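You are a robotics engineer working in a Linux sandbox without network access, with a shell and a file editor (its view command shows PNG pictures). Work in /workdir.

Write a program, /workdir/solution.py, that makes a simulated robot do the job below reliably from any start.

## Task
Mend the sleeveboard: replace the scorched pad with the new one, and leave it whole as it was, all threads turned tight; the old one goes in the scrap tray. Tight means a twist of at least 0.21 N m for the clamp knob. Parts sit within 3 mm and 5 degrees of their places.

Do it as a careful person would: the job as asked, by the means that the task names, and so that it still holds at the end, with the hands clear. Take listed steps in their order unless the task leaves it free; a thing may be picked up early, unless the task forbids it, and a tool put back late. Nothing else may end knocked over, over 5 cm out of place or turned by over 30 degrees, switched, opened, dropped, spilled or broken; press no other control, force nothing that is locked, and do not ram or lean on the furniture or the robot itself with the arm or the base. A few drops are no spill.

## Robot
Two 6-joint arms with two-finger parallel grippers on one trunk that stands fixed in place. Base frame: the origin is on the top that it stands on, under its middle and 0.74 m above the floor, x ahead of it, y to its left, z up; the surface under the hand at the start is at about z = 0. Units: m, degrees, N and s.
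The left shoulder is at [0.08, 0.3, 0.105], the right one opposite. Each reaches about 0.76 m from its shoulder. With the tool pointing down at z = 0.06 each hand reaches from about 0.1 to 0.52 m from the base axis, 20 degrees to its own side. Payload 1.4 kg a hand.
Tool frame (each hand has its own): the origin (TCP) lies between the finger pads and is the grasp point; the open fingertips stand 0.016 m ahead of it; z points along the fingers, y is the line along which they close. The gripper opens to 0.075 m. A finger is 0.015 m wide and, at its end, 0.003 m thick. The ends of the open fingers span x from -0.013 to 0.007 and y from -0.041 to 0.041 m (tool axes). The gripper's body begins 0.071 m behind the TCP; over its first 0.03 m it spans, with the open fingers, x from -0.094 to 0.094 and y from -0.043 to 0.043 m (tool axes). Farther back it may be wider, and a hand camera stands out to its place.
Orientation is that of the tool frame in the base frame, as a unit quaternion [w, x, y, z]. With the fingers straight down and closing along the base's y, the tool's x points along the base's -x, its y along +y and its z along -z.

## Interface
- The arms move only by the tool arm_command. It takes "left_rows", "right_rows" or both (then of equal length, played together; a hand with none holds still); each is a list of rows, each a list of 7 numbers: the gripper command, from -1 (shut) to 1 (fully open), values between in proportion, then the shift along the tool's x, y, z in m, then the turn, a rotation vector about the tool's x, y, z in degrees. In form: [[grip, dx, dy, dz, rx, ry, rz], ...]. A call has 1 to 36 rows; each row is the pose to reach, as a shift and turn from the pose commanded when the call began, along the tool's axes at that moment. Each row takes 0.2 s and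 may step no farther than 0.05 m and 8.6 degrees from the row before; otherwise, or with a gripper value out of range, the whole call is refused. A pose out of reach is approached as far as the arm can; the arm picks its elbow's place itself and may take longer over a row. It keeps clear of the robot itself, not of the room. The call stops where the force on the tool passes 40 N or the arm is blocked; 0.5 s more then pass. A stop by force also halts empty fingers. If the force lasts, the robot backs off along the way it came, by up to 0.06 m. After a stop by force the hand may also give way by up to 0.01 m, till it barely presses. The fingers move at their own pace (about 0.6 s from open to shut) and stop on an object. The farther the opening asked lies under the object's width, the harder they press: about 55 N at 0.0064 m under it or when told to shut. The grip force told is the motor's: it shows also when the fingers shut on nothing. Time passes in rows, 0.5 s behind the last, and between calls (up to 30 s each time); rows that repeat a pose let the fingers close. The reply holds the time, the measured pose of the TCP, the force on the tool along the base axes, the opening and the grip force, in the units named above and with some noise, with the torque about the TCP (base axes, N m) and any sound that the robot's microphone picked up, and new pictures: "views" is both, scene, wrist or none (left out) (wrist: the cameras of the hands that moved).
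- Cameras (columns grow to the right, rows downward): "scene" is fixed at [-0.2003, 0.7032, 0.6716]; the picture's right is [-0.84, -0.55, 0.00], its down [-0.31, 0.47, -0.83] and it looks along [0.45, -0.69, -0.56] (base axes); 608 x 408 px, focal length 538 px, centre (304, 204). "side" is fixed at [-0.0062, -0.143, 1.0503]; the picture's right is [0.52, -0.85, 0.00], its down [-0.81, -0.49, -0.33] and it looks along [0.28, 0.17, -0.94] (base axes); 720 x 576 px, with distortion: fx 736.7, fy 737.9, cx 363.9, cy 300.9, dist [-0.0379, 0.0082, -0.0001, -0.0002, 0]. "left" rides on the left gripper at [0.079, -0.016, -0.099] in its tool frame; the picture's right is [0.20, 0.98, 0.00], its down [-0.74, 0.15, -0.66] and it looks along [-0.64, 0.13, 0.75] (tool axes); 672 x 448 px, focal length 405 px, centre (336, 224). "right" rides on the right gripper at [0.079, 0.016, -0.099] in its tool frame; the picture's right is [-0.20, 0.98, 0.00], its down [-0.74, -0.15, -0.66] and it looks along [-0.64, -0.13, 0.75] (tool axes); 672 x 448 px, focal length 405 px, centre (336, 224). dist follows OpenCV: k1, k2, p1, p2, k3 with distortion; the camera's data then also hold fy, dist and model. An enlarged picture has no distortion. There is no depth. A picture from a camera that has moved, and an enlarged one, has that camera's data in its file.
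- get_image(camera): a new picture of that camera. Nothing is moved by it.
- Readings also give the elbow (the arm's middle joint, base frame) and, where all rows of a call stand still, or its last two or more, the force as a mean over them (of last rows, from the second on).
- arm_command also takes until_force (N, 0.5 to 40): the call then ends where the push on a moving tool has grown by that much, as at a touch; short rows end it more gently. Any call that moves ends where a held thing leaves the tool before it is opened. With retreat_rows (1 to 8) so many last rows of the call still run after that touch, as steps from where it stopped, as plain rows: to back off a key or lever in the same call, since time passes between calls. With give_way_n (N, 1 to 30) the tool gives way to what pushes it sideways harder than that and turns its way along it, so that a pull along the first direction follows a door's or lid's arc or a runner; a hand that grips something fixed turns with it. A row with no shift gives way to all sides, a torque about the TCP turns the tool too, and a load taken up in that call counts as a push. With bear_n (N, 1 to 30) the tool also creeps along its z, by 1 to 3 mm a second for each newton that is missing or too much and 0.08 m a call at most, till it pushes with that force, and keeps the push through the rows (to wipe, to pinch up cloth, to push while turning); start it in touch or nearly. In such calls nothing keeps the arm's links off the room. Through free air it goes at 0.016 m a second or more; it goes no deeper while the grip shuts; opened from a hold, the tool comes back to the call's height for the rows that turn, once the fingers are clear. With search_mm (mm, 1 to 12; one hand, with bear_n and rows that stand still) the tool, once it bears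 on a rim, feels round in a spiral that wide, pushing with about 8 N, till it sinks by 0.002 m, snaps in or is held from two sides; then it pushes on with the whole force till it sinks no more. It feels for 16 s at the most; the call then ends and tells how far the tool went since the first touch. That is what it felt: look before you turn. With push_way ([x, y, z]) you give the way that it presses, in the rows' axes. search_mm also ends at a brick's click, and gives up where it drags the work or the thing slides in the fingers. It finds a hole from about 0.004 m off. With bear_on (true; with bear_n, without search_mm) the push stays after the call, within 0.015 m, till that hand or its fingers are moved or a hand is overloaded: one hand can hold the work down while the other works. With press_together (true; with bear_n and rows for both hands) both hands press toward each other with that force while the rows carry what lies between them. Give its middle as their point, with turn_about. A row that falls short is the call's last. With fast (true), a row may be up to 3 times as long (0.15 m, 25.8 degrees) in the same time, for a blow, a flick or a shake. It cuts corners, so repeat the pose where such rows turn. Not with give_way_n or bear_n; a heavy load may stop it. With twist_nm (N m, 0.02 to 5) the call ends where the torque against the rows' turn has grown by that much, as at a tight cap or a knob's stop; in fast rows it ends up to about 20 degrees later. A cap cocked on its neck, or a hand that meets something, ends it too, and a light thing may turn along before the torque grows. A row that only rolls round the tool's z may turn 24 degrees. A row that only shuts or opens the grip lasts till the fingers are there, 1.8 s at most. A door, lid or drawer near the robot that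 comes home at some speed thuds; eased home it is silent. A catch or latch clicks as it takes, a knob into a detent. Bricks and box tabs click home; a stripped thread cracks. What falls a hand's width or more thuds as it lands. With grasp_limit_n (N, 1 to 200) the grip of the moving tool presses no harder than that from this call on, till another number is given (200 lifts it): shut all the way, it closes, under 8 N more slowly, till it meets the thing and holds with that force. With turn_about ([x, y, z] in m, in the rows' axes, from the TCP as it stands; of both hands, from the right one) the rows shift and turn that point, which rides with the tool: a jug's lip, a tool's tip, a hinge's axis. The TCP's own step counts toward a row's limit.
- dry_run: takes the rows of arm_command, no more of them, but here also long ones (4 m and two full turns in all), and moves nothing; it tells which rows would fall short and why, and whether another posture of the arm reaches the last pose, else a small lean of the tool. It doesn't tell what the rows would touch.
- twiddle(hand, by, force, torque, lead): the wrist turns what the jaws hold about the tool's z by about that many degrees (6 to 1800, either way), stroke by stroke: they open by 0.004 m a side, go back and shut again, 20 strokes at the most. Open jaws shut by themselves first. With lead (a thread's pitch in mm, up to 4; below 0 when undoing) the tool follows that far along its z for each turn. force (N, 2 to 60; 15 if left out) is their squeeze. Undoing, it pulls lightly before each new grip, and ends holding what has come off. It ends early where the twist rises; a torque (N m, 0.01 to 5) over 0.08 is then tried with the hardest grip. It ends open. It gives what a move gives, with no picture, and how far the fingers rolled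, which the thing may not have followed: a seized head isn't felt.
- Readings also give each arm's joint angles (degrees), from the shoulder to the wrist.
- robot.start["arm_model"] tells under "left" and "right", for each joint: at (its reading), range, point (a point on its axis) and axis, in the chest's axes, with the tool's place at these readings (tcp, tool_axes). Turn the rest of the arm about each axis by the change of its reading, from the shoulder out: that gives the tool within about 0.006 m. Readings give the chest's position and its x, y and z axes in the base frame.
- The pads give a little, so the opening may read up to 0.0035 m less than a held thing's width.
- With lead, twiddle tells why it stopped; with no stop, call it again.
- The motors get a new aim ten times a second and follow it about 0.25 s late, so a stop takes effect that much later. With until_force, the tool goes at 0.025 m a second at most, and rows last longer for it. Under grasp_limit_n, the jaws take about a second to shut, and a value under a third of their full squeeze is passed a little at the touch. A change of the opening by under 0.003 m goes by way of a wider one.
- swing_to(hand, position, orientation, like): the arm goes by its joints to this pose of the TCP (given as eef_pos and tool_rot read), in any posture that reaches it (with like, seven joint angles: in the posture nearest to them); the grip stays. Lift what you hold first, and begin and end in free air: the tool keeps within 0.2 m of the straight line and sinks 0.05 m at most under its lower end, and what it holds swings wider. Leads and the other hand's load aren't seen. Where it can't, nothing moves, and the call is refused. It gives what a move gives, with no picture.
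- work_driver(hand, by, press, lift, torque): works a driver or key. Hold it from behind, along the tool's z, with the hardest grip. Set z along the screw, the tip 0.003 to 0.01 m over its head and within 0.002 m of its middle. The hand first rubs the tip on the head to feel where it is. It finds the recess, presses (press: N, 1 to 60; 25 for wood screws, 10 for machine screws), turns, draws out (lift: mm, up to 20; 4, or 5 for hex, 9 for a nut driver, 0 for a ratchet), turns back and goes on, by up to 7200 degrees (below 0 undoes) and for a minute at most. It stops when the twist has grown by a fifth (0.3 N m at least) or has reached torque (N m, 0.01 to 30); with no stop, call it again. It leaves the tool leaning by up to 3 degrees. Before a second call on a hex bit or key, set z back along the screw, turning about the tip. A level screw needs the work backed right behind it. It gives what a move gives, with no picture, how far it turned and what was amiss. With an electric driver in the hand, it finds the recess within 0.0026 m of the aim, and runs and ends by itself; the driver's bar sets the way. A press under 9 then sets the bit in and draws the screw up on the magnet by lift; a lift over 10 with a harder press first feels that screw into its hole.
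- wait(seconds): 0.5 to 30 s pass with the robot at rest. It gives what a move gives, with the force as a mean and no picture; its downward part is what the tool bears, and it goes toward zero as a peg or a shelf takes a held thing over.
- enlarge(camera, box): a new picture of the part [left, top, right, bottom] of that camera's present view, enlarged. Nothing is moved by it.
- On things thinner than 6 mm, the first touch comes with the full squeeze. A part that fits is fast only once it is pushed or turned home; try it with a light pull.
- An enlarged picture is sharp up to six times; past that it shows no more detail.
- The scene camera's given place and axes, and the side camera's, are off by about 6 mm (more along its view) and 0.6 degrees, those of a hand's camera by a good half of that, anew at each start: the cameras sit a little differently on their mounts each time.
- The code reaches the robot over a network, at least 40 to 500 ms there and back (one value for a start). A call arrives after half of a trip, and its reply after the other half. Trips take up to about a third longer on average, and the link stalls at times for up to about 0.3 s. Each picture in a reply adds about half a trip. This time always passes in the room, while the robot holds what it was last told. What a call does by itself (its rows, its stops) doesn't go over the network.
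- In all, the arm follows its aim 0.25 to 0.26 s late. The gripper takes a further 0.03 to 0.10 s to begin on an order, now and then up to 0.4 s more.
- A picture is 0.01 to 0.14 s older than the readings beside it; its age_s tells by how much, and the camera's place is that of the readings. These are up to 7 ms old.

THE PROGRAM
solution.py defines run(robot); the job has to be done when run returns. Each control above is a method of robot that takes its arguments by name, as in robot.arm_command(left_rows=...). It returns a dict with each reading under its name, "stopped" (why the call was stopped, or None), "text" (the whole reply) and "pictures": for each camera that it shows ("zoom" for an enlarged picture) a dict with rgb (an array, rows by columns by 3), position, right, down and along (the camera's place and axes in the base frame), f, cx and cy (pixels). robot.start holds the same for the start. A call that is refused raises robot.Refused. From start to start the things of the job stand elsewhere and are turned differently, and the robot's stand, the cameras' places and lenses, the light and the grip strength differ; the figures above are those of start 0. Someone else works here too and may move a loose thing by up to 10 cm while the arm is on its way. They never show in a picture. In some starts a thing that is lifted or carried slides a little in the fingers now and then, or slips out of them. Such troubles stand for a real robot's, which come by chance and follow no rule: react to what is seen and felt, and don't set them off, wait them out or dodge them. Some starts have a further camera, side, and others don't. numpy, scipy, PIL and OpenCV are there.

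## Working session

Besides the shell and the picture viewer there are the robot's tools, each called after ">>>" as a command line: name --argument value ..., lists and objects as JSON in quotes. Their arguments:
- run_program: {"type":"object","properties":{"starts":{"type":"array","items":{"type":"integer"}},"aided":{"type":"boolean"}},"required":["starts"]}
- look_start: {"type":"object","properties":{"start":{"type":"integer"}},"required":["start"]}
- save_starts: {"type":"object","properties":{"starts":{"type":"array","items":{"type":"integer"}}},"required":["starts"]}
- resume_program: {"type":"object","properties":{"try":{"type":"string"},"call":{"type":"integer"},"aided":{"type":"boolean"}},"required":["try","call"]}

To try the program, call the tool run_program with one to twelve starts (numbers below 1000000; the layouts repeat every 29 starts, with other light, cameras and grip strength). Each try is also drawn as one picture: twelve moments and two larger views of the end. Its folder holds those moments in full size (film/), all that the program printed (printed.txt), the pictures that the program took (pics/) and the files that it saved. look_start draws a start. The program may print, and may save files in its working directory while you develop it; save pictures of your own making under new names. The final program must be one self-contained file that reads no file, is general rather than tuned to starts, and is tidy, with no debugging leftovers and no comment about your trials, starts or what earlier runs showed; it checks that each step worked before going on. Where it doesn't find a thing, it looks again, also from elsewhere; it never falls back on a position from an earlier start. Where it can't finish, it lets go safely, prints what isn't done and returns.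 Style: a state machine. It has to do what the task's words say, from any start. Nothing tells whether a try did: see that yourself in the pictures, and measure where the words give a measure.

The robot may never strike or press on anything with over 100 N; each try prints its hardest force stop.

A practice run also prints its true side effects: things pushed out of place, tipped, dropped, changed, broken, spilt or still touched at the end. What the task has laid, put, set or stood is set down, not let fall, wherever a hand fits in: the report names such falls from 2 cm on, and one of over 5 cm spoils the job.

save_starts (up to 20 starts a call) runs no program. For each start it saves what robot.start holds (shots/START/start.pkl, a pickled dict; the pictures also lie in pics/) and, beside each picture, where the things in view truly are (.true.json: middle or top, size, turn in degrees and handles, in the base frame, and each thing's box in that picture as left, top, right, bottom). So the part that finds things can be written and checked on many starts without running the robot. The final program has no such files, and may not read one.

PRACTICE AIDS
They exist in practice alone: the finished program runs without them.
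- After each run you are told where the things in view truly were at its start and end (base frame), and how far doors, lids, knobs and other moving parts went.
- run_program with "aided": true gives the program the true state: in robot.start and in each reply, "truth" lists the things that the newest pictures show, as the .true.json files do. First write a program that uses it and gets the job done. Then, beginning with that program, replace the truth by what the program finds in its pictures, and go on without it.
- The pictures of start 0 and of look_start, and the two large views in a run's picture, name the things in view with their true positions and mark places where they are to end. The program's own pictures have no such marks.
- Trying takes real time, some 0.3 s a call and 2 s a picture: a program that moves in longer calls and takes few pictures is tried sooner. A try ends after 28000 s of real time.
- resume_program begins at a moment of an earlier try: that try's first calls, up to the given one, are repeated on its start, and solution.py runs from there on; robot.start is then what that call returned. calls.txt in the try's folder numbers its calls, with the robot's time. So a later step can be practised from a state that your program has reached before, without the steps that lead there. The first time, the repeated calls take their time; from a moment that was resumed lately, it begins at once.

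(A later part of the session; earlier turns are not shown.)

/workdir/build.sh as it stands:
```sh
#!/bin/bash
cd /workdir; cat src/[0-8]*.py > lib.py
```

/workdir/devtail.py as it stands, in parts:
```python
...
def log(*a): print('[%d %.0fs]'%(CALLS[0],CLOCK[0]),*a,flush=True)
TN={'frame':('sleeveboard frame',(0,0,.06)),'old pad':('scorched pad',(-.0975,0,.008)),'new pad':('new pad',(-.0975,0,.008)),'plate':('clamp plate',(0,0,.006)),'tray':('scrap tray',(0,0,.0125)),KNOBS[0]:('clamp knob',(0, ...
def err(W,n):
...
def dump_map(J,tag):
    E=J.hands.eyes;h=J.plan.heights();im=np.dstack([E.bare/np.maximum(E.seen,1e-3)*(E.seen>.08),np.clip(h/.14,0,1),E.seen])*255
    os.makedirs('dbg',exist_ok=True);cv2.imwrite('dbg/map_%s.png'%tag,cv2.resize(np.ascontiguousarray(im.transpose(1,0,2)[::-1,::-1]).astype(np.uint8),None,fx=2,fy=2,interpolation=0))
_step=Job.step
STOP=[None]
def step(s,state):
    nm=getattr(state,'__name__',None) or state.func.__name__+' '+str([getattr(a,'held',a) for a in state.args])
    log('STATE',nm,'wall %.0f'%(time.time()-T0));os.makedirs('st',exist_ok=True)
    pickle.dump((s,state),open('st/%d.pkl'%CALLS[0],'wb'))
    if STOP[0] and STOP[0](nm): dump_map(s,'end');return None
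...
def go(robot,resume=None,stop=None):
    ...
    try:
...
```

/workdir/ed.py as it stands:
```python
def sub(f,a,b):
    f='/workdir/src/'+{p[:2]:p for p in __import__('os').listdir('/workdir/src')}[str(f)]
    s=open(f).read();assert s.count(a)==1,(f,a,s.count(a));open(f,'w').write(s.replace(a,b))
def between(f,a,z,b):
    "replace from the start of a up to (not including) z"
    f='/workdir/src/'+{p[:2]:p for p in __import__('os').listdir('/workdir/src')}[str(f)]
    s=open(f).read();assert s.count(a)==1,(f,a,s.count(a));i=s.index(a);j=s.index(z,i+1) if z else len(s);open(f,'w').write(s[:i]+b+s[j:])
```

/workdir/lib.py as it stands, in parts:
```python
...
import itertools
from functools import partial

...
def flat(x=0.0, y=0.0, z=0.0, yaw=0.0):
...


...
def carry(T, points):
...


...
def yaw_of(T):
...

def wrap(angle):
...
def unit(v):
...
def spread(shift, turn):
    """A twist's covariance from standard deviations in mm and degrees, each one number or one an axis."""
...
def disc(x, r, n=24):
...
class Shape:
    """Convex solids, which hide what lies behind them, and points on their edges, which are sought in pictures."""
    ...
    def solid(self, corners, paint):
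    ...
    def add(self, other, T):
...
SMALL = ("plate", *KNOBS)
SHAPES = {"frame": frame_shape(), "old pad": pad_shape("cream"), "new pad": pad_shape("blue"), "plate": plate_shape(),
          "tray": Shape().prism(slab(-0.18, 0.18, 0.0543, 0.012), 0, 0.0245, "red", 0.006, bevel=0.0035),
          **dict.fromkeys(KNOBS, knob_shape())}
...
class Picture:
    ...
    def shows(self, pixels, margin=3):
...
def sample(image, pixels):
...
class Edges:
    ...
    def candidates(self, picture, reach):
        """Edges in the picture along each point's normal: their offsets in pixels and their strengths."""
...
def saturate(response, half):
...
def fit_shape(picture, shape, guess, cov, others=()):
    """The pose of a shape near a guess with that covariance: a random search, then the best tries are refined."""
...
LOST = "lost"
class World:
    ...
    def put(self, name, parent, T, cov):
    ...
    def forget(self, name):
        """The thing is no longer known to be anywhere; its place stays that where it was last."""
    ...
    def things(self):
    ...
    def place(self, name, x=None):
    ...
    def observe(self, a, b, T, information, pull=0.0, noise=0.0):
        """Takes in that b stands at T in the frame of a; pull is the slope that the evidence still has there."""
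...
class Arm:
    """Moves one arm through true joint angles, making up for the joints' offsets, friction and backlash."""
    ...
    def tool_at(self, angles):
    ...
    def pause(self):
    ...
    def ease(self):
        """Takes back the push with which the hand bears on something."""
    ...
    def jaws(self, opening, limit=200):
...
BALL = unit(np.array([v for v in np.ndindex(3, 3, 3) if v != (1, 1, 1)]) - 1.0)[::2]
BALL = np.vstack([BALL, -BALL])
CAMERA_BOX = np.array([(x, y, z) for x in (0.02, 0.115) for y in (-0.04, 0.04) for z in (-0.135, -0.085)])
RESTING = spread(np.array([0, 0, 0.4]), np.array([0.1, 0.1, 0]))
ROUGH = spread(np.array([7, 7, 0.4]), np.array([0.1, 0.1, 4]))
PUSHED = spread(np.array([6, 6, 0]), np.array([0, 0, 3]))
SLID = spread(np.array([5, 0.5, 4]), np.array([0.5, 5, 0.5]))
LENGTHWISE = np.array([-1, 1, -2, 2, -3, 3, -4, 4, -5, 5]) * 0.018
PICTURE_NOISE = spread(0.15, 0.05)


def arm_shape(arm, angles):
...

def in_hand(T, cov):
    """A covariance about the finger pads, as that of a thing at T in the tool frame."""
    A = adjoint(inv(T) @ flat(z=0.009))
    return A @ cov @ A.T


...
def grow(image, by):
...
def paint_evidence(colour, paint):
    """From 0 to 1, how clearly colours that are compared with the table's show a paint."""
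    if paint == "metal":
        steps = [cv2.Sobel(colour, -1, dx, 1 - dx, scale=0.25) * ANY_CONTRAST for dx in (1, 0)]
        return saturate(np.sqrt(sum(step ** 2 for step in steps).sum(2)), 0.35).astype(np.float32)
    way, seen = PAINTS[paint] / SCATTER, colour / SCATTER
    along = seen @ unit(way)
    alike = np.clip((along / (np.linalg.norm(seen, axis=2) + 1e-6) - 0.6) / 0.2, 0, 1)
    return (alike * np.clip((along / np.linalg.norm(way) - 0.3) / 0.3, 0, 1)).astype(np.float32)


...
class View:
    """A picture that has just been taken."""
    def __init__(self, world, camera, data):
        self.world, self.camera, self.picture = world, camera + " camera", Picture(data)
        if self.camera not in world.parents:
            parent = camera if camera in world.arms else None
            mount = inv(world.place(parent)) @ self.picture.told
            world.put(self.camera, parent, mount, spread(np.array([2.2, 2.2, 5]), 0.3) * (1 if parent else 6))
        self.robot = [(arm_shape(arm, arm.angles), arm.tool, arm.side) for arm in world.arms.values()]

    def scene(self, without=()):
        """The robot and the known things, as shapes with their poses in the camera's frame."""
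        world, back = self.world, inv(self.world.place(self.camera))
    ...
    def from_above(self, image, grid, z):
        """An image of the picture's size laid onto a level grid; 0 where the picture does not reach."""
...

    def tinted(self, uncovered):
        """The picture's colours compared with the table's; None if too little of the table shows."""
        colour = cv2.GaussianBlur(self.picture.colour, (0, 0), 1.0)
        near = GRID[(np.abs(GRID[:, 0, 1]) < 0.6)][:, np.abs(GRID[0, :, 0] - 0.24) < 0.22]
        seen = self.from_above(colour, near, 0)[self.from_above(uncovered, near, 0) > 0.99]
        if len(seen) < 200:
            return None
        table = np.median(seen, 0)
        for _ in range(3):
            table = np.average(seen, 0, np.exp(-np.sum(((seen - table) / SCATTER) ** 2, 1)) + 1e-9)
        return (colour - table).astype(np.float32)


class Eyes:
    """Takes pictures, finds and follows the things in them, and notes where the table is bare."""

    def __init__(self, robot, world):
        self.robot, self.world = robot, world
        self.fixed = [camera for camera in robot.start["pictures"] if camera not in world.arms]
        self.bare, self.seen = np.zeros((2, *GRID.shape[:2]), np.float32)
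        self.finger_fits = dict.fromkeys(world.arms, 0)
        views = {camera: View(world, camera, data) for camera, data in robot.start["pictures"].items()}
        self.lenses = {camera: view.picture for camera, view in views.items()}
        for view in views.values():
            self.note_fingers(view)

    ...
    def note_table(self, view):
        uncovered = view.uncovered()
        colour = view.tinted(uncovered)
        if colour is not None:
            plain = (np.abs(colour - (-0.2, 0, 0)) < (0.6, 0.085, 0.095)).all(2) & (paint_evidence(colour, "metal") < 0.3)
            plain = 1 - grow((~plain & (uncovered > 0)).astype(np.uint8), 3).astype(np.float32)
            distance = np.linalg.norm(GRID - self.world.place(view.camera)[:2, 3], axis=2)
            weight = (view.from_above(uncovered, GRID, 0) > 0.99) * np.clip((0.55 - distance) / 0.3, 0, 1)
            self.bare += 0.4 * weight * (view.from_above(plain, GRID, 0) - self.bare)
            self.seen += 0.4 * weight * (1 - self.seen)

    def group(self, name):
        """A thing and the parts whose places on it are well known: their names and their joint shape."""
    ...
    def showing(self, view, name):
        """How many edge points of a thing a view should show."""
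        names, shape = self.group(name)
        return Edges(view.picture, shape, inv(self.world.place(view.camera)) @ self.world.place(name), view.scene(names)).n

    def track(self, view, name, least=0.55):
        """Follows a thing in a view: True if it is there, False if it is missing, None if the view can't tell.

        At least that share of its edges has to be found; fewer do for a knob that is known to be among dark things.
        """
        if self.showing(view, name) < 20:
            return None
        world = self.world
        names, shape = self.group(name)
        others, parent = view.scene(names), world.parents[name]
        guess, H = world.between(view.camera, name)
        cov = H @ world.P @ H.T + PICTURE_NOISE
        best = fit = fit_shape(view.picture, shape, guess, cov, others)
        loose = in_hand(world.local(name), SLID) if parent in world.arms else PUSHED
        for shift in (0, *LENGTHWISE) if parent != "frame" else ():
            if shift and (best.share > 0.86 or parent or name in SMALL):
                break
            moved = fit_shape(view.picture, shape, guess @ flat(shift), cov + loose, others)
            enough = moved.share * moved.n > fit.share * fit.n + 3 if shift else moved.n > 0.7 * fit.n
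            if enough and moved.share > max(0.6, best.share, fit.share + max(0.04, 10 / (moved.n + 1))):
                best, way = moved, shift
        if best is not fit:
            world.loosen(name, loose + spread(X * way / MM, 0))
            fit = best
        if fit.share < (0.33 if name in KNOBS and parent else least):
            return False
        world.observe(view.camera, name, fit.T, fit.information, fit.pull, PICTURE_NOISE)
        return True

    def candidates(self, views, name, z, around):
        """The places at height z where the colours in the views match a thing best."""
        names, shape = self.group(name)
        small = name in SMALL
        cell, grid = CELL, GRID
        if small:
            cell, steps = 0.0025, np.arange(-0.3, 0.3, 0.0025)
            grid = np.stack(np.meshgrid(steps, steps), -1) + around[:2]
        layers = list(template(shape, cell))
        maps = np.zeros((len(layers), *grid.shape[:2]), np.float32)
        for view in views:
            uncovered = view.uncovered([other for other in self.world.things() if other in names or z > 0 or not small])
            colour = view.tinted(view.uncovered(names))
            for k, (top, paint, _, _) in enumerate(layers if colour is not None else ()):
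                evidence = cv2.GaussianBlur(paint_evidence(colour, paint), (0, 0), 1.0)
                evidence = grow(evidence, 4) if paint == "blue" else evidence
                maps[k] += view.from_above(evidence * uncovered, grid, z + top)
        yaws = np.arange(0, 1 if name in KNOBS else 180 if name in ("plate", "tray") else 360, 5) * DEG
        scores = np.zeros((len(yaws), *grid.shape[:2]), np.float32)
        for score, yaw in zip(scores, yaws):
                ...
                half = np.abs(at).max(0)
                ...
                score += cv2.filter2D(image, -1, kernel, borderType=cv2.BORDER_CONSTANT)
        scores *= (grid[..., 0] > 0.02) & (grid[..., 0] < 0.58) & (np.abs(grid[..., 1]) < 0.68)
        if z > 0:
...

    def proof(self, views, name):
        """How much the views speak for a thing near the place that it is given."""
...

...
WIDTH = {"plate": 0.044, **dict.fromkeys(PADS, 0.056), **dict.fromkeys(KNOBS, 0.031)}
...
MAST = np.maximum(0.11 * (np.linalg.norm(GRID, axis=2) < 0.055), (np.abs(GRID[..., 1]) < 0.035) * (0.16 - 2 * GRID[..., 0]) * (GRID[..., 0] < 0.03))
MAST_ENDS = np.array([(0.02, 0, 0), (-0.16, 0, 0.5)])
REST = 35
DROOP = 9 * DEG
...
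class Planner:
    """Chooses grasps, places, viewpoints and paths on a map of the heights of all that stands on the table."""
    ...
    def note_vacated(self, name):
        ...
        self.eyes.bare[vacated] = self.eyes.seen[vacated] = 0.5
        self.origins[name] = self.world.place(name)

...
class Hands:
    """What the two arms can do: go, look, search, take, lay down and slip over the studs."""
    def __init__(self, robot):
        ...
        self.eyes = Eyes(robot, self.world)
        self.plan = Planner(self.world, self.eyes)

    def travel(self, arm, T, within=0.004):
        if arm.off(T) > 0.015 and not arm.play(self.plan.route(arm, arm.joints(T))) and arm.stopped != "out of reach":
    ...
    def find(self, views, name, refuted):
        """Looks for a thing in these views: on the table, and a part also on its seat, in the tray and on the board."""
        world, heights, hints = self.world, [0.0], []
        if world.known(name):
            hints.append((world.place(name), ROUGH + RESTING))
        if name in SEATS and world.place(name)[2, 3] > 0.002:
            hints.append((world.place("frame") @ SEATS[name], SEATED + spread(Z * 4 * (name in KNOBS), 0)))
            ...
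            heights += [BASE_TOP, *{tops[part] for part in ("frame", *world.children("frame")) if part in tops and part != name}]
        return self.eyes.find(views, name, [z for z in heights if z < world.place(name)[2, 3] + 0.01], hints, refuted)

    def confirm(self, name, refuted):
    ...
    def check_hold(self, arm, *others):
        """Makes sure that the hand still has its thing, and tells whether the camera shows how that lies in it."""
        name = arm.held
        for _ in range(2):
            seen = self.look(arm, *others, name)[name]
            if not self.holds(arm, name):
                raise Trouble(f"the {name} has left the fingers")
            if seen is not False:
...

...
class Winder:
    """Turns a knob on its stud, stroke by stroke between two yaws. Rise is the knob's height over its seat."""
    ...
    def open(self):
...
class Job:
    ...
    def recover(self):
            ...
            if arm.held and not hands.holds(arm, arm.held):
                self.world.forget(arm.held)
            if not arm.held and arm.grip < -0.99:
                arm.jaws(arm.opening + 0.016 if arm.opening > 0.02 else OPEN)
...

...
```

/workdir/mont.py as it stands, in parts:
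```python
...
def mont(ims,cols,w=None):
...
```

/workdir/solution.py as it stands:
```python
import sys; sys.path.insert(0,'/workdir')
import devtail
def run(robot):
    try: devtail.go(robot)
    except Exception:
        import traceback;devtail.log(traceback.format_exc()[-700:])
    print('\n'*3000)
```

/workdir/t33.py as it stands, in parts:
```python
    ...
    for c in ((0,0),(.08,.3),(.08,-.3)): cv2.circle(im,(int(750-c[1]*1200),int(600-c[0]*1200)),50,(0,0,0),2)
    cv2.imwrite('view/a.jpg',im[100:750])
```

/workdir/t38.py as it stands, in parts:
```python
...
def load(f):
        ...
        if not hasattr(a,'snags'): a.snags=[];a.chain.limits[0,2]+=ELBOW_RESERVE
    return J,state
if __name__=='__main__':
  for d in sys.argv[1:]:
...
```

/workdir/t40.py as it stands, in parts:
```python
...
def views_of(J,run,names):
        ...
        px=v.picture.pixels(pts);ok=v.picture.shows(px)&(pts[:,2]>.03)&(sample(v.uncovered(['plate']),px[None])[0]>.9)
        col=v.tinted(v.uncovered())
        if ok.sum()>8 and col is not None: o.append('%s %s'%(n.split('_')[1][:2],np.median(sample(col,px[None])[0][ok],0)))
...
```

```bash
cd /workdir; cat > e5.py <<'EOF'
from ed import *
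sub(60,"PUSHED = spread","TUMBLED = spread(8, np.array([8, 8, 4]))\nPUSHED = spread")
sub(60,'''    def tinted(self, uncovered):
        """The picture's colours compared with the table's; None if too little of the table shows."""
        colour = cv2.GaussianBlur(self.picture.colour, (0, 0), 1.0)
''','''    @cached_property
    def colour(self):
        """The picture's colours compared with the table's; None if too little of the table shows."""
        colour, uncovered = cv2.GaussianBlur(self.picture.colour, (0, 0), 1.0), self.uncovered()
''')
sub(60,'''        return (colour - table).astype(np.float32)
''','''        return (colour - table).astype(np.float32)

    def grey(self, points):
        """Whether most of these points in the camera's frame are as colourless as the table."""
        pixels = self.picture.pixels(points)
        pixels = pixels[None, self.picture.shows(pixels)]
        if self.colour is None or not pixels.size:
            return True
        return np.median(np.linalg.norm(sample(self.colour, pixels)[..., 1:], axis=2)) < 0.13
''')
sub("00","from functools import partial","from functools import cached_property, partial")
sub(60,"""        uncovered = view.uncovered()
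        colour = view.tinted(uncovered)
""","""        uncovered, colour = view.uncovered(), view.colour
""")
sub(60,"""            colour = view.tinted(view.uncovered(names))
            for k, (top, paint, _, _) in enumerate(layers if colour is not None else ()):
                evidence = cv2.GaussianBlur(paint_evidence(colour, paint), (0, 0), 1.0)
""","""            for k, (top, paint, _, _) in enumerate(layers if view.colour is not None else ()):
                evidence = cv2.GaussianBlur(paint_evidence(view.colour, paint), (0, 0), 1.0)
""")
sub(60,"""            uncovered = view.uncovered([other for other in self.world.things() if other in names or z > 0 or not small])
""","""            uncovered = view.uncovered(self.world.things() if z > 0 or not small else ())
""")
sub(60,"""        names, shape = self.group(name)
        small = name in SMALL
""","""        shape, small = self.group(name)[1], name in SMALL
""")
sub(60,"""    along = seen @ unit(way)
""","""    along = seen @ unit(way)
""")
sub(60,'''        return saturate(np.sqrt(sum(step ** 2 for step in steps).sum(2)), 0.35).astype(np.float32)
''','''        return saturate(np.sqrt(sum(step ** 2 for step in steps).sum(2)), 0.35).astype(np.float32)
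''')
between(60,"    def proof(self",None,'''    def nearest_first(self, views, name):
        return sorted(views, key=lambda view: np.linalg.norm((self.world.place(view.camera) - self.world.place(name))[:3, 3]))

    def proof(self, views, name):
        """How much the views together speak for a thing near the place that it is given."""
        world, (names, shape), proof = self.world, self.group(name), 0
        before = world.x, world.P
        for view in self.nearest_first(views, name):
            guess, H = world.between(view.camera, name)
            fit = fit_shape(view.picture, shape, guess, H @ world.P @ H.T + PICTURE_NOISE, view.scene(names))
            if fit.share > 0.55 and (name != "plate" or view.grey(carry(fit.T, PLATE_FACE))):
                proof += (fit.share - 0.55) * fit.n / len(SHAPES[name].edges)
                world.observe(view.camera, name, fit.T, fit.information, fit.pull, PICTURE_NOISE)
        world.x, world.P = before
        return proof

    def find(self, views, name, heights=(0.0,), hints=(), refuted=(), tumbled=False):
        """Searches the views for a thing at these heights, and tries hints (pose, covariance); tells if it was found.

        A thing that has tumbled may lie askew, but has to fit clearly better that way than level.
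        """
        world, best = self.world, (0.04, None)
        world.forget(name)
        last = world.place(name)
        guesses = [(T, cov) for z in heights for T in self.candidates(views, name, z, last[:3, 3]) for cov in (ROUGH, TUMBLED)[:1 + tumbled]]
        for T, cov in [*hints, *guesses]:
            if name in ("plate", "tray") and abs(wrap(yaw_of(T) - yaw_of(last))) > np.pi / 2:
                T = T @ flat(yaw=np.pi)
            world.put(name, None, T, cov)
            doubt = 1 + (name in SMALL) * np.sum((T - last)[:2, 3] ** 2) / 0.2 ** 2
            doubt *= 3 ** sum(np.linalg.norm((T - wrong)[:3, 3]) < 0.03 for wrong in refuted) * (1.5 if cov is TUMBLED else 1)
            best = max(best, (self.proof(views, name) / doubt, (T, cov)), key=lambda pair: pair[0])
        if best[1]:
            world.put(name, None, *best[1])
            if any([self.track(view, name) for view in self.nearest_first(views, name)]):
                return True
        world.put(name, LOST, last, ROUGH)
        return False
''')
sub(60,"PICTURE_NOISE = spread(0.15, 0.05)\n","PICTURE_NOISE = spread(0.15, 0.05)\nPLATE_FACE = np.array([(x, y, 0.012) for x in (-0.045, -0.015, 0, 0.015, 0.045) for y in (-0.014, 0, 0.014)])\n")
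sub(80,"""            hints.append((world.place(name), ROUGH + RESTING))
""","""            hints += [(world.place(name), cov) for cov in (ROUGH, TUMBLED)[:1 + tumbled]]
""")
sub(80,"world, heights, hints = self.world, [0.0], []","world, heights, hints, tumbled = self.world, [0.0], [], name in self.dropped")
sub(80,"hints, refuted)\n","hints, refuted, tumbled)\n")
sub(80,"        self.plan = Planner(self.world, self.eyes)\n","        self.plan = Planner(self.world, self.eyes)\n        self.dropped = set()\n")
sub(88,"""                self.world.forget(arm.held)
""","""                hands.dropped.add(arm.held)
                self.world.forget(arm.held)
""")
sub(80,"""        name = arm.held
        arm.ease()
        arm.jaws(WIDTH[name] + 0.016)
""","""        name = arm.held
        self.dropped.discard(name)
        arm.ease()
        arm.jaws(WIDTH[name] + 0.016)
""")
sub(70,"self.origins[name] = self.world.place(name)","self.origins[name] = flat(*self.world.place(name)[:2, 3], 0, yaw_of(self.world.place(name)))")
EOF
python3 e5.py && ./build.sh; sed -i 's/col=v.tinted(v.uncovered())/col=v.colour/' t40.py
cat > t41.py <<'EOF'
from t40 import *
import time
run='runs/026_start102'
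J,_=load(run+'/st/322.pkl');H=J.hands;W=J.world;H.dropped={'plate'};last=W.place('plate')
devtail.TRUTH['clamp plate']=[dict(centre=[.062,.095,.015],yaw=7,tilt=10)]
for names in (['362_scene','363_side'],['368_left','369_scene','370_side'],['378_left','375_scene','376_side'],['386_left','382_scene','383_side'],['394_right','391_scene','392_side'],['398_left','399_scene','400_side']):
    W.put('plate',LOST,last,ROUGH);print(names);t=time.time()
    H.find(views_of(J,run,names),'plate',[]);print(time.time()-t)
EOF
OMP_NUM_THREADS=1 python3 t41.py | cut -c1-150
```

```text
['362_scene', '363_side']
[0 0s]   track side plate True 0.97/151 0.98/146 moved 25.4mm 30.3deg err 404.1 -291.8 5.0 yaw 78.3 tilt 30.3/10 0.4s
[0 0s]   track scene plate False 0.41/176 0.42/176 moved 0.0mm 0.0deg err 404.1 -291.8 5.0 yaw 78.3 tilt 30.3/10 0.3s
[0 0s]   find plate True err 404.1 -291.8 5.0 yaw 78.3 tilt 30.3/10 cpu 12.6
12.476556062698364
['368_left', '369_scene', '370_side']
[0 0s]   track left plate False 0.42/95 0.55/41 moved 0.0mm 0.0deg err 384.4 -244.2 -5.0 yaw 28.0 tilt 0.0/10 0.4s
[0 0s]   track side plate True 0.90/142 0.99/111 moved 25.1mm 30.1deg err 404.5 -233.1 6.7 yaw 33.3 tilt 30.1/10 0.4s
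[0 0s]   track scene plate False 0.31/178 0.32/178 moved 0.0mm 0.0deg err 404.5 -233.1 6.7 yaw 33.3 tilt 30.1/10 0.2s
[0 0s]   find plate True err 404.5 -233.1 6.7 yaw 33.3 tilt 30.1/10 cpu 18.6
18.48454976081848
['378_left', '375_scene', '376_side']
[0 0s]   track left plate False 0.29/119 0.33/111 moved 0.0mm 0.0deg err 376.9 -241.7 -5.0 yaw 78.0 tilt 0.0/10 0.4s
[0 0s]   track side plate True 0.96/106 0.97/103 moved 25.8mm 30.7deg err 400.6 -236.0 6.7 yaw 79.2 tilt 30.7/10 0.4s
[0 0s]   track scene plate False 0.46/176 0.48/172 moved 0.0mm 0.0deg err 400.6 -236.0 6.7 yaw 79.2 tilt 30.7/10 0.3s
[0 0s]   find plate True err 400.6 -236.0 6.7 yaw 79.2 tilt 30.7/10 cpu 20.0
19.916714191436768
['386_left', '382_scene', '383_side']
[0 0s]   track left plate False 0.33/67 0.39/71 moved 0.0mm 0.0deg err 149.4 -89.2 4.0 yaw -72.0 tilt 0.0/10 0.4s
[0 0s]   track side plate False 0.49/175 0.49/175 moved 0.0mm 0.0deg err 149.4 -89.2 4.0 yaw -72.0 tilt 0.0/10 0.2s
[0 0s]   track scene plate True 0.65/142 0.64/143 moved 26.4mm 13.6deg err 161.0 -66.8 4.0 yaw -85.6 tilt 0.0/10 0.3s
[0 0s]   find plate True err 161.0 -66.8 4.0 yaw -85.6 tilt 0.0/10 cpu 17.9
17.892452239990234
['394_right', '391_scene', '392_side']
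[0 0s]   find plate False  cpu 17.9
17.66157341003418
['398_left', '399_scene', '400_side']
[0 0s]   track left plate True 0.87/189 0.51/150 moved 26.7mm 25.2deg err 467.2 4.8 -16.0 yaw 78.4 tilt 25.2/10 0.5s
[0 0s]   track side plate True 0.84/26 0.85/18 moved 6.9mm 1.6deg err 471.5 2.2 -20.4 yaw 77.0 tilt 25.5/10 0.2s
[0 0s]   track scene plate False 0.46/176 0.40/176 moved 0.0mm 0.0deg err 471.5 2.2 -20.4 yaw 77.0 tilt 25.5/10 0.2s
[0 0s]   find plate True err 471.5 2.2 -20.4 yaw 77.0 tilt 25.5/10 cpu 15.3
15.52780818939209
```

```bash
cd /workdir; cat > t42.py <<'EOF'
from t40 import *
run='runs/026_start102'
J,_=load(run+'/st/322.pkl');H=J.hands;W=J.world;E=H.eyes;last=W.place('plate');W.put('plate',LOST,last,ROUGH)
ims=[]
for names in (['362_scene','363_side'],['386_left','382_scene','383_side']):
    V=views_of(J,run,names)
    print([(T[:2,3].round(3).tolist(),round(yaw_of(T)/DEG)) for T in E.candidates(V,'plate',0,last[:3,3])])
    for cov in(ROUGH,TUMBLED):
        W.put('plate',None,flat(.062,.095,0,7*DEG),cov);devtail.FITS.clear();print(E.proof(V,'plate'),[(round(f.share,2),f.n) for f in devtail.FITS]);W.put('plate',LOST,last,ROUGH)
    steps=np.arange(-.3,.3,.002);grid=np.stack(np.meshgrid(steps,steps),-1)+last[:2,3]
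    for v in V[:2]: ims.append(cv2.cvtColor((v.from_above(paint_evidence(v.colour,'metal')*v.uncovered(),grid,.012).T[::-1,::-1]*255).astype(np.uint8),cv2.COLOR_GRAY2BGR))
from mont import mont
cv2.imwrite('view/a.jpg',mont(ims,4),[1,92])
EOF
OMP_NUM_THREADS=1 python3 t42.py | cut -c1-190
```

```text
[([0.021, 0.031], 155), ([0.024, 0.033], 0), ([0.021, 0.068], 45), ([0.021, 0.016], 150)]
0.056296928504228544 [(np.float64(0.55), 161), (np.float64(0.63), 156)]
0.029126974220259356 [(np.float64(0.59), 156), (np.float64(0.42), 146)]
[([0.021, 0.028], 155), ([0.021, 0.031], 0), ([0.026, 0.073], 40), ([0.024, 0.013], 30)]
0.032688829742830626 [(np.float64(0.41), 147), (np.float64(0.59), 162), (np.float64(0.34), 168)]
0.27454642945291574 [(np.float64(0.81), 168), (np.float64(0.43), 175), (np.float64(0.64), 186)]
```

View /workdir/view/a.jpg

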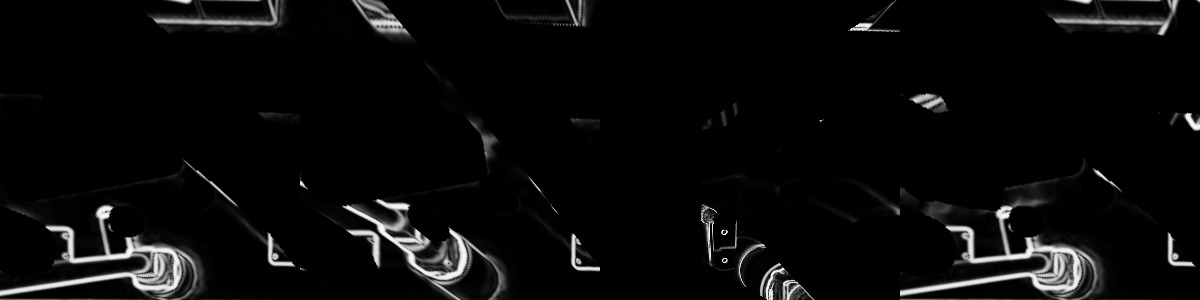

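```bash
cd /workdir; cat > e6.py <<'EOF'
from ed import *
sub(60,"RESTING = spread","MAST_ENDS = np.array([(0.02, 0, 0), (-0.16, 0, 0.5)])\nRESTING = spread")
sub(70,"MAST_ENDS = np.array([(0.02, 0, 0), (-0.16, 0, 0.5)])\n","")
sub(60,'''def in_hand(T''','''def mast_shape():
    """The camera mast between the arms."""
    foot = np.vstack([np.c_[disc(0, 0.052), np.full(24, z)] for z in (0, 0.06)])
    return Shape().solid(foot, "metal").solid(np.vstack([end + 0.027 * BALL for end in MAST_ENDS]), "black")


def in_hand(T''')
sub(60,"for arm in world.arms.values()]\n\n    def scene","for arm in world.arms.values()]\n        self.robot.append((mast_shape(), np.eye(4), None))\n\n    def scene")
sub(60,"""        self.lenses = {""","""        self.at_first = {view.camera: view.colour * view.uncovered()[..., None]
                         for camera, view in views.items() if camera in self.fixed and view.colour is not None}
        self.lenses = {""")
sub(60,"""                evidence = grow(evidence, 4) if paint == "blue" else evidence
""","""                evidence = grow(evidence, 4) if paint == "blue" else evidence
                if small and view.camera in self.at_first:
                    evidence = np.maximum(0, evidence - grow(paint_evidence(self.at_first[view.camera], paint), 1))
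""")
sub(60,'''        """The places at height z where the colours in the views match a thing best."""''','''        """The places at height z where the views' colours match a thing best; for a small part, where they are new."""''')
sub(60,"""            if fit.share > 0.55 and (name != "plate" or view.grey(carry(fit.T, PLATE_FACE))):
                proof += (fit.share - 0.55) * fit.n / len(SHAPES[name].edges)
                world.observe(view.camera, name, fit.T, fit.information, fit.pull, PICTURE_NOISE)
""","""            outline = view.picture.pixels(carry(fit.T, shape.edges[:, :3])).astype(np.float32)
            weight = fit.n / len(SHAPES[name].edges) * saturate(np.sqrt(cv2.contourArea(cv2.convexHull(outline))), 30)
            if fit.share > 0.55 and (name != "plate" or view.grey(carry(fit.T, PLATE_FACE))):
                proof += (fit.share - 0.55) * weight
                world.observe(view.camera, name, fit.T, fit.information, fit.pull, PICTURE_NOISE)
            else:
                proof -= 0.3 * abs(fit.share - 0.55) * weight
""")
sub(60,"best = self.world, (0.04, None)","best = self.world, (0.015, None)")
EOF
python3 e6.py && ./build.sh
python3 - <<'EOF'
import re
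s=open('/workdir/t38.py').read()
s=s.replace("    return J,state\n","""    E=J.hands.eyes
    if not hasattr(E,'at_first'):
        import json,copy
        J.hands.dropped=set();E.at_first={};d=os.path.dirname(os.path.dirname(f));J0=pickle.load(open(d+'/st/0.pkl','rb'))[0]
        for cam in E.fixed:
            p=d+'/pics/000_'+cam;c=json.load(open(p+'.json'));c['rgb']=cv2.imread(p+'.png')[:,:,::-1];v=View(J0.world,cam,c);E.at_first[v.camera]=v.colour*v.uncovered()[...,None]
    return J,state
""")
open('/workdir/t38.py','w').write(s)
EOF
cat >> t42.py <<'EOF'
ims2=[cv2.resize((v.picture.rgb[:,:,::-1]*(.5+.5*v.uncovered()[...,None])).astype(np.uint8),(400,270)) for v in V]
cv2.imwrite('view/a.jpg',np.vstack([mont(ims,4)[:,:1200],np.hstack(ims2)]),[1,92])
EOF
export OMP_NUM_THREADS=1; python3 t42.py | cut -c1-190 | sed 's/np.float64//g' & python3 t41.py | cut -c1-150 | grep -v '^[0-9]' > /tmp/a.txt; wait; cat /tmp/a.txt
```

```text
[([0.524, -0.164], 90), ([0.524, -0.182], 90), ([0.524, -0.134], 90), ([0.101, 0.108], 15)]
0.06350368091532407 [(0.0, 0), ((0.91), 88)]
0.08364067288910035 [(0.0, 0), ((0.95), 100)]
[([0.081, 0.101], 15), ([0.121, 0.093], 125), ([0.084, 0.136], 175), ([0.084, 0.136], 0)]
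0.037435439404990424 [((0.41), 147), (0.0, 0), ((0.92), 87)]
0.284018653825553 [((0.81), 168), ((0.7), 24), ((0.93), 109)]
['362_scene', '363_side']
[0 0s]   track side plate True 1.00/13 0.54/110 moved 26.0mm 13.3deg err 19.6 27.8 -8.7 yaw 7.8 tilt 13.3/10 0.3s
[0 0s]   track scene plate True 0.96/98 0.98/113 moved 27.1mm 17.1deg err 1.5 3.9 -3.8 yaw -1.7 tilt 18.9/10 0.3s
[0 0s]   find plate True err 1.5 3.9 -3.8 yaw -1.7 tilt 18.9/10 cpu 5.4
['368_left', '369_scene', '370_side']
[0 0s]   track left plate True 0.92/188 0.92/190 moved 25.7mm 26.7deg err 469.5 -4.0 -17.1 yaw 77.3 tilt 26.7/10 0.5s
[0 0s]   track scene plate False 0.00/0 0.00/0 moved 0.0mm 0.0deg err 469.5 -4.0 -17.1 yaw 77.3 tilt 26.7/10 0.2s
[0 0s]   find plate True err 469.5 -4.0 -17.1 yaw 77.3 tilt 26.7/10 cpu 14.1
['378_left', '375_scene', '376_side']
[0 0s]   track left plate False 0.53/130 0.51/130 moved 0.0mm 0.0deg err 24.4 43.3 -9.0 yaw -12.0 tilt 0.0/10 0.5s
[0 0s]   track side plate False 0.36/72 0.37/73 moved 0.0mm 0.0deg err 24.4 43.3 -9.0 yaw -12.0 tilt 0.0/10 0.2s
[0 0s]   track scene plate True 0.88/98 0.90/93 moved 41.0mm 15.0deg err 4.3 9.0 -9.1 yaw 2.9 tilt 0.0/10 0.3s
[0 0s]   find plate True err 4.3 9.0 -9.1 yaw 2.9 tilt 0.0/10 cpu 20.4
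['386_left', '382_scene', '383_side']
[0 0s]   track left plate True 0.80/167 0.80/167 moved 23.2mm 13.0deg err 1.0 -2.5 1.9 yaw -0.4 tilt 10.2/10 0.6s
[0 0s]   track side plate True 0.67/25 0.67/25 moved 0.5mm 0.2deg err 1.0 -2.4 1.7 yaw -0.4 tilt 10.2/10 0.2s
[0 0s]   track scene plate True 0.90/118 0.92/117 moved 3.4mm 0.6deg err 0.8 -0.0 1.6 yaw -0.6 tilt 10.5/10 0.2s
[0 0s]   find plate True err 0.8 -0.0 1.6 yaw -0.6 tilt 10.5/10 cpu 15.6
['394_right', '391_scene', '392_side']
[0 0s]   track right plate True 0.78/108 0.78/107 moved 5.2mm 1.5deg err 0.6 -1.1 -8.8 yaw 9.2 tilt 0.1/10 0.2s
[0 0s]   track scene plate True 0.85/96 0.89/93 moved 7.4mm 0.8deg err 3.8 5.2 -8.5 yaw 8.4 tilt 0.1/10 0.1s
[0 0s]   find plate True err 3.8 5.2 -8.5 yaw 8.4 tilt 0.1/10 cpu 13.4
['398_left', '399_scene', '400_side']
[0 0s]   track left plate True 0.92/143 0.95/139 moved 31.1mm 25.4deg err 471.0 25.4 -19.4 yaw 78.2 tilt 25.4/10 0.6s
[0 0s]   track side plate True 0.84/30 0.85/32 moved 7.7mm 2.0deg err 476.7 21.0 -21.7 yaw 76.5 tilt 25.4/10 0.2s
[0 0s]   track scene plate False 0.47/176 0.52/176 moved 0.0mm 0.0deg err 476.7 21.0 -21.7 yaw 76.5 tilt 25.4/10 0.2s
[0 0s]   find plate True err 476.7 21.0 -21.7 yaw 76.5 tilt 25.4/10 cpu 12.8
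```

View /workdir/view/a.jpg

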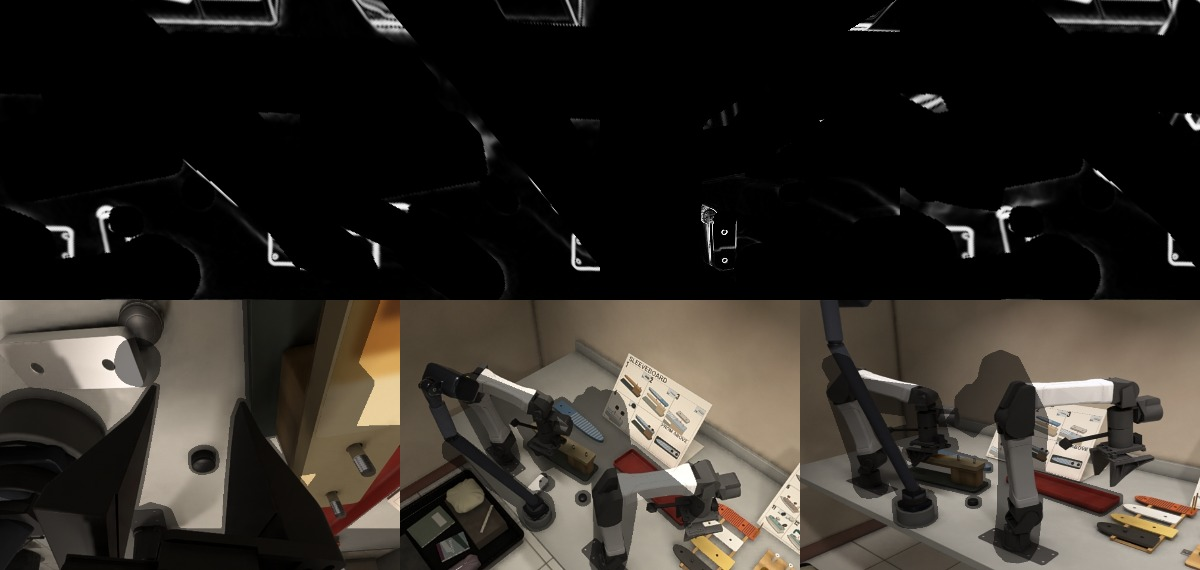

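```bash
cd /workdir; cat > e7.py <<'EOF'
from ed import *
sub(60,"""        world.x, world.P = before
        return proof
""","""        sunk = carry(world.place(name), shape.edges[:, :3])[:, 2].min() < -0.006
        world.x, world.P = before
        return 0 if sunk else proof
""")
sub(60,"""        if fit.share < (0.33""","""        if fit.n < 15:
            return None
        if fit.share < (0.33""")
EOF
python3 e7.py && ./build.sh
cat >> devtail.py <<'EOF'
# ---- injected drops (dev only)
import random as _r
DROP=dict(p=0.,left=0,armed={},rng=_r.Random(0),parts=None)
def arm_drop(arm,name):
    DROP['armed'].pop(arm.side,None)
    if DROP['left']>0 and (DROP['parts'] is None or name in DROP['parts']) and DROP['rng'].random()<DROP['p']: DROP['armed'][arm.side]=DROP['rng'].uniform(.02,.25)
_to=Hands.take_over
def take_over(s,arm,name): _to(s,arm,name);arm_drop(arm,name)
Hands.take_over=take_over
_co=Winder.comes_off
def comes_off(s):
    r=_co(s)
    if r and __import__('traceback').extract_stack()[-2].name=='undo': arm_drop(s.arm,s.name)
    return r
Winder.comes_off=comes_off
_play=Arm.play
def play(s,path,free=True,**o):
    d=DROP['armed'].get(s.side)
    if d is None or not s.held or s.grip>-.99: return _play(s,path,free,**o)
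    run=np.cumsum(np.linalg.norm(np.diff(s.tool_at(np.vstack([s.angles,path]))[:,:3,3],axis=0),axis=1))
    if run[-1]<d: DROP['armed'][s.side]=d-run[-1];return _play(s,path,free,**o)
    del DROP['armed'][s.side];DROP['left']-=1;name=s.held
    _play(s,path[:np.searchsorted(run,d)+1],free,**o);at=s.world.place(name)[:3,3]
    s.jaws(WIDTH[name]+.008);s.pause();s.jaws(0);s.pause();got={}
    for cam in ('scene','side',s.side):
        try: s.robot.get_image(camera=cam);got.update(TRUTH)
        except Exception: pass
    log('DROPPED',name,'from',(at*1e3).round(),'->',[(np.round(np.array(t['centre'])*1e3).tolist(),t.get('tilt')) for t in got.get(TN[name][0],[])])
    s.stopped='stopped: the held thing left the tool';return False
Arm.play=play
EOF
cat > sol_drop.py <<'EOF'
import sys; sys.path.insert(0,'/workdir')
import devtail,lib,random,os
def run(robot):
    lib.MISHAPS=45
    devtail.DROP.update(p=.45,left=4,rng=random.Random(os.getcwd()))
    try: devtail.go(robot)
    except Exception:
        import traceback;devtail.log(traceback.format_exc()[-700:])
    print('\n'*3000)
EOF
cp sol_drop.py solution.py
export OMP_NUM_THREADS=1; python3 t41.py | cut -c1-150 | grep find; python3 t12.py 3 7 9 12 2>&1 | cut -c1-200
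```

```text
[0 0s]   find plate True err 406.7 -269.7 3.9 yaw 77.8 tilt 30.6/10 cpu 6.8
[0 0s]   find plate True err 476.4 39.1 -9.4 yaw 81.1 tilt 0.0/10 cpu 18.3
[0 0s]   find plate True err 3.8 6.0 -9.1 yaw 3.8 tilt 0.0/10 cpu 19.8
[0 0s]   find plate True err -1.6 -3.0 2.7 yaw -0.6 tilt 10.4/10 cpu 18.6
[0 0s]   find plate True err 403.7 -225.6 5.3 yaw 64.4 tilt 33.5/10 cpu 12.9
[0 0s]   find plate False  cpu 13.8
Traceback (most recent call last):
  File "/workdir/t12.py", line 15, in <module>
    ok=E.find(V,n);o+='| %s %s %.1fs '%(n,ok,time.time()-t)
  File "/workdir/lib.py", line 1068, in find
    world.forget(name)
    ~~~~~~~~~~~~^^^^^^
  File "/workdir/lib.py", line 530, in forget
    self.put(name, LOST, self.place(name), spread(1, 1))
                         ~~~~~~~~~~^^^^^^
  File "/workdir/lib.py", line 567, in place
    return self.place(self.parents[name], x) @ self.local(name, x)
                      ~~~~~~~~~~~~^^^^^^
KeyError: 'tray'
```

```bash
cd /workdir; cat > t43.py <<'EOF'
from t40 import *
run='runs/026_start102'
J,_=load(run+'/st/322.pkl');H=J.hands;W=J.world;E=H.eyes;H.dropped={'plate'};last=W.place('plate')
_p=Eyes.proof
def proof(s,views,name):
    devtail.FITS.clear();T0=W.place(name);cov=W.doubt(name)[3]>.05;got=[];ob=W.observe
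    def o(*a): ob(*a);got.append(W.place(name))
    W.observe=o;r=_p(s,views,name);del W.observe
    if got: T=got[-1];print('   ',(T0[:3,3]*1e3).round(),'TUM' if cov else 'flt','%.3f'%r,'->',(T[:3,3]*1e3).round(),'tilt %.0f low %.0f'%(devtail.tilt_of(T)/DEG,carry(T,SHAPES[name].edges[:,:3])[:,2].min()*1e3),' '.join('%.2f/%d'%(f.share,f.n) for f in devtail.FITS))
    return r
Eyes.proof=proof;devtail.log=lambda *a:None
for names in (['362_scene','363_side'],['368_left','369_scene','370_side'],['394_right','391_scene','392_side'],['398_left','399_scene','400_side'])[int(sys.argv[1])::2]:
    W.put('plate',LOST,last,ROUGH);print(names)
    H.find(views_of(J,run,names),'plate',[])
EOF
export OMP_NUM_THREADS=1; python3 t43.py 0 > /tmp/a.txt & python3 t43.py 1 > /tmp/b.txt; wait; cat /tmp/a.txt /tmp/b.txt
```

```text
['362_scene', '363_side']
    [ 524. -164.    0.] TUM 0.000 -> [ 517. -167.  -15.] tilt 28 low -26 0.84/57 0.38/177
    [ 524. -182.    0.] TUM 0.000 -> [ 528. -160.    9.] tilt 31 low -10 0.95/32 0.72/220
    [ 524. -134.    0.] TUM 0.000 -> [ 489. -152.   13.] tilt 55 low -8 0.98/35 0.58/188
    [101. 108.   0.] flt 0.019 -> [ 81. 107.   1.] tilt 0 low 1 0.65/28 0.60/114
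    [101. 108.   0.] TUM 0.000 -> [ 65. 100.   5.] tilt 19 low -12 1.00/13 0.96/98
    [ 449. -154.    4.] TUM 0.000 -> [ 467. -150.   13.] tilt 30 low -6 0.97/137 0.46/175
    [ 444. -139.    4.] TUM 0.050 -> [ 462. -132.   17.] tilt 31 low 4 0.98/96 0.43/176
    [ 441. -127.    4.] TUM 0.000 -> [ 467. -134.   15.] tilt 30 low -12 0.95/142 0.30/179
    [ 441. -169.    4.] TUM 0.083 -> [ 466. -175.   14.] tilt 31 low 1 0.99/142 0.45/176
['394_right', '391_scene', '392_side']
    [511. -59.   0.] flt 0.041 -> [494. -68.  -0.] tilt 0 low -0 0.73/68 0.99/18 0.53/137
    [511. -59.   0.] TUM 0.000 -> [511. -57. -13.] tilt 32 low -25 0.88/97 0.00/0 0.35/167
    [511. -44.   0.] flt 0.020 -> [493. -59.  -0.] tilt 0 low -0 0.63/85 0.99/15 0.52/140
    [511. -44.   0.] TUM 0.000 -> [507. -49.  -8.] tilt 33 low -21 0.88/106 0.00/0 0.41/172
    [489. -54.   0.] TUM 0.000 -> [487. -63.  -3.] tilt 34 low -23 0.00/0 0.00/0 0.55/134
    [514.  13.   0.] TUM 0.000 -> [508.  26.  -9.] tilt 33 low -21 0.70/140 0.00/0 0.41/171
    [ 449. -142.    4.] TUM 0.083 -> [ 447. -128.   24.] tilt 24 low 5 0.83/78 0.69/118 0.31/174
    [451. -72.   4.] TUM -0.023 -> [451. -56.  18.] tilt 27 low 4 0.73/80 0.93/23 0.30/164
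    [ 441. -127.    4.] TUM 0.000 -> [ 465. -128.   16.] tilt 30 low -11 0.55/57 0.94/145 0.30/178
    [ 451. -114.    4.] TUM 0.000 -> [ 473. -114.   10.] tilt 30 low -11 0.60/100 0.97/99 0.48/175
    [256. 276.  13.] TUM 0.000 -> [254. 270.  -1.] tilt 25 low -14 0.00/0 0.59/72 0.00/0
    [254. 291.  13.] TUM 0.000 -> [252. 283.  -0.] tilt 30 low -12 0.00/0 0.61/56 0.00/0
    [234. 158.  13.] TUM 0.058 -> [226. 172.  44.] tilt 41 low 27 0.00/0 0.92/85 0.00/0
    [289. 106.  85.] flt -0.013 -> [280. 120.  85.] tilt 0 low 85 0.26/52 0.66/18 0.00/0
    [274.  81. 101.] TUM 0.044 -> [270.  78.  90.] tilt 39 low 62 0.76/80 0.56/33 0.00/0
['368_left', '369_scene', '370_side']
    [514. 128.   0.] flt 0.047 -> [539. 134.  -0.] tilt 0 low -0 0.64/146 0.58/71 0.00/0
    [514. 128.   0.] TUM 0.000 -> [517. 133.  -0.] tilt 25 low -14 0.64/188 0.78/83 0.00/0
    [514. 111.   0.] flt 0.050 -> [541. 128.  -1.] tilt 0 low -1 0.65/147 0.60/62 0.00/0
    [514. 111.   0.] TUM 0.000 -> [523. 105.  -7.] tilt 26 low -18 0.55/188 0.85/41 0.00/0
    [514.  91.   0.] TUM 0.000 -> [520.  91.  -5.] tilt 26 low -15 0.56/189 0.86/30 0.00/0
    [ 521. -159.    0.] TUM 0.000 -> [ 517. -164.  -15.] tilt 27 low -26 0.00/0 0.99/30 0.28/176
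    [ 441. -129.    4.] TUM 0.000 -> [ 472. -146.   11.] tilt 30 low -15 0.38/114 0.97/126 0.31/180
    [ 446. -147.    4.] TUM 0.000 -> [ 464. -142.   16.] tilt 30 low -11 0.46/56 0.94/134 0.31/179
    [ 439. -129.    4.] TUM 0.018 -> [ 451. -111.   23.] tilt 30 low -3 0.54/64 0.93/67 0.36/177
    [294.  53.  85.] TUM -0.006 -> [292.  52.  81.] tilt 28 low 63 0.93/68 0.83/46 0.00/0
    [271.  78. 101.] TUM -0.007 -> [267.  83.  96.] tilt 11 low 86 0.49/138 0.60/36 0.00/0
['398_left', '399_scene', '400_side']
    [ 524. -164.    0.] TUM 0.000 -> [ 517. -166.  -15.] tilt 27 low -25 1.00/95 0.86/56 0.34/176
    [ 524. -137.    0.] TUM 0.000 -> [ 517. -137.  -14.] tilt 28 low -25 1.00/92 1.00/60 0.48/156
    [ 524. -179.    0.] TUM 0.016 -> [ 528. -159.    8.] tilt 27 low -5 1.00/94 0.00/0 0.64/219
    [ 524. -122.    0.] TUM 0.000 -> [ 518. -123.  -14.] tilt 28 low -25 0.94/83 1.00/40 0.54/175
    [ 451. -117.    4.] flt 0.002 -> [ 478. -134.    4.] tilt 0 low 4 0.00/0 0.45/53 0.58/114
    [ 451. -117.    4.] TUM 0.040 -> [ 469. -113.   13.] tilt 31 low -6 0.00/0 0.96/88 0.48/176
    [ 449. -139.    4.] TUM 0.000 -> [ 473. -150.   11.] tilt 29 low -15 0.00/0 0.97/127 0.27/206
    [ 441. -127.    4.] TUM 0.018 -> [ 452. -110.   22.] tilt 30 low -4 0.00/0 0.92/68 0.35/177
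```

```bash
cd /workdir; cat > e8.py <<'EOF'
from ed import *
between(60,"    def proof(self","    def find(self",'''    def proof(self, views, name):
        """How much the views together speak for a thing near the place that it is given.

        A view counts little where the thing is small in it or is seen edge on.
        """
        world, (names, shape), proof = self.world, self.group(name), 0
        before = world.x, world.P
        for view in self.nearest_first(views, name):
            guess, H = world.between(view.camera, name)
            fit = fit_shape(view.picture, shape, guess, H @ world.P @ H.T + PICTURE_NOISE, view.scene(names))
            area = cv2.contourArea(cv2.convexHull(view.picture.pixels(carry(fit.T, shape.edges[:, :3])).astype(np.float32)))
            facing = np.clip(-unit(fit.T[:3, 3]) @ fit.T[:3, 2] / 0.3, 0, 1) ** 2
            weight = fit.n / len(SHAPES[name].edges) * saturate(area ** 0.5, 30) * facing
            if fit.share > 0.55 and (name != "plate" or view.grey(carry(fit.T, PLATE_FACE))):
                proof += (fit.share - 0.55) * weight
                world.observe(view.camera, name, fit.T, fit.information, fit.pull, PICTURE_NOISE)
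            else:
                proof -= 0.3 * abs(fit.share - 0.55) * weight
        T = world.place(name)
        world.x, world.P = before
        possible = carry(T, shape.edges[:, :3])[:, 2].min() > -0.006 and T[0, 3] < FARTHEST[name in SMALL]
        return possible * proof / (1 + np.sum(T[:2, 2] ** 2) / 0.3 ** 2)

''')
sub(60,"(grid[..., 0] < 0.58)","(grid[..., 0] < FARTHEST[small] - 0.015)")
sub(60,"LENGTHWISE =","FARTHEST = (0.6, 0.5)\nLENGTHWISE =")
sub(60," * (1.5 if cov is TUMBLED else 1)"," * (1.3 if cov is TUMBLED else 1)")
sub(60,"(0.015, None)","(0.008, None)")
EOF
python3 e8.py && ./build.sh
sed -i "s/    for n,tn,off in((.frame/    [W.put(n,LOST,flat(.3,0),spread(1,1)) for n in ('tray','new pad')]\n&/" t12.py
export OMP_NUM_THREADS=1; python3 t41.py | cut -c1-150 | grep find > /tmp/a.txt & python3 t12.py 1 3 5 7 9 12 27 > /tmp/b.txt 2>&1; wait; cat /tmp/a.txt; cut -c1-200 /tmp/b.txt
```

```text
[0 0s]   find plate True err 4.7 5.3 -9.1 yaw 4.7 tilt 0.0/10 cpu 6.3
[0 0s]   find plate True err 4.9 4.9 -8.9 yaw 4.7 tilt 0.0/10 cpu 20.0
[0 0s]   find plate True err 5.5 6.4 -9.1 yaw 4.0 tilt 0.0/10 cpu 24.6
[0 0s]   find plate True err 1.2 -1.4 1.7 yaw -0.3 tilt 10.5/10 cpu 24.0
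[0 0s]   find plate True err 4.5 3.8 -8.5 yaw 8.6 tilt 0.1/10 cpu 19.4
[0 0s]   find plate False  cpu 16.5
1 | frame True 16.2s   -10    -4     0 | tray True 2.6s    -7    -1     0 | new pad True 7.9s   -39   -17    -0 
3 | frame True 8.6s     5    -3     0 | tray True 2.6s     3    -3     1 | new pad True 3.9s     3    -3    -1 
5 | frame True 8.9s     6     4    -0 | tray True 2.9s     5    -1    -0 | new pad True 4.5s   -13    -2     1 
7 | frame True 10.9s   -21     4     1 | tray True 2.5s   -22    -6  -180 | new pad True 9.7s  -220   -15   174 
9 | frame True 18.7s   173   -14   180 | tray True 2.5s | new pad True 1.4s   -29    -3     1 
12 | frame True 22.1s   -10    -7     1 | tray True 6.9s   -18    -6  -180 | new pad True 4.3s    -1    18     1 
27 | frame True 6.5s     5    -6    -0 | tray True 2.7s     8    -7  -180 | new pad True 5.9s    -6     5    -1 
```

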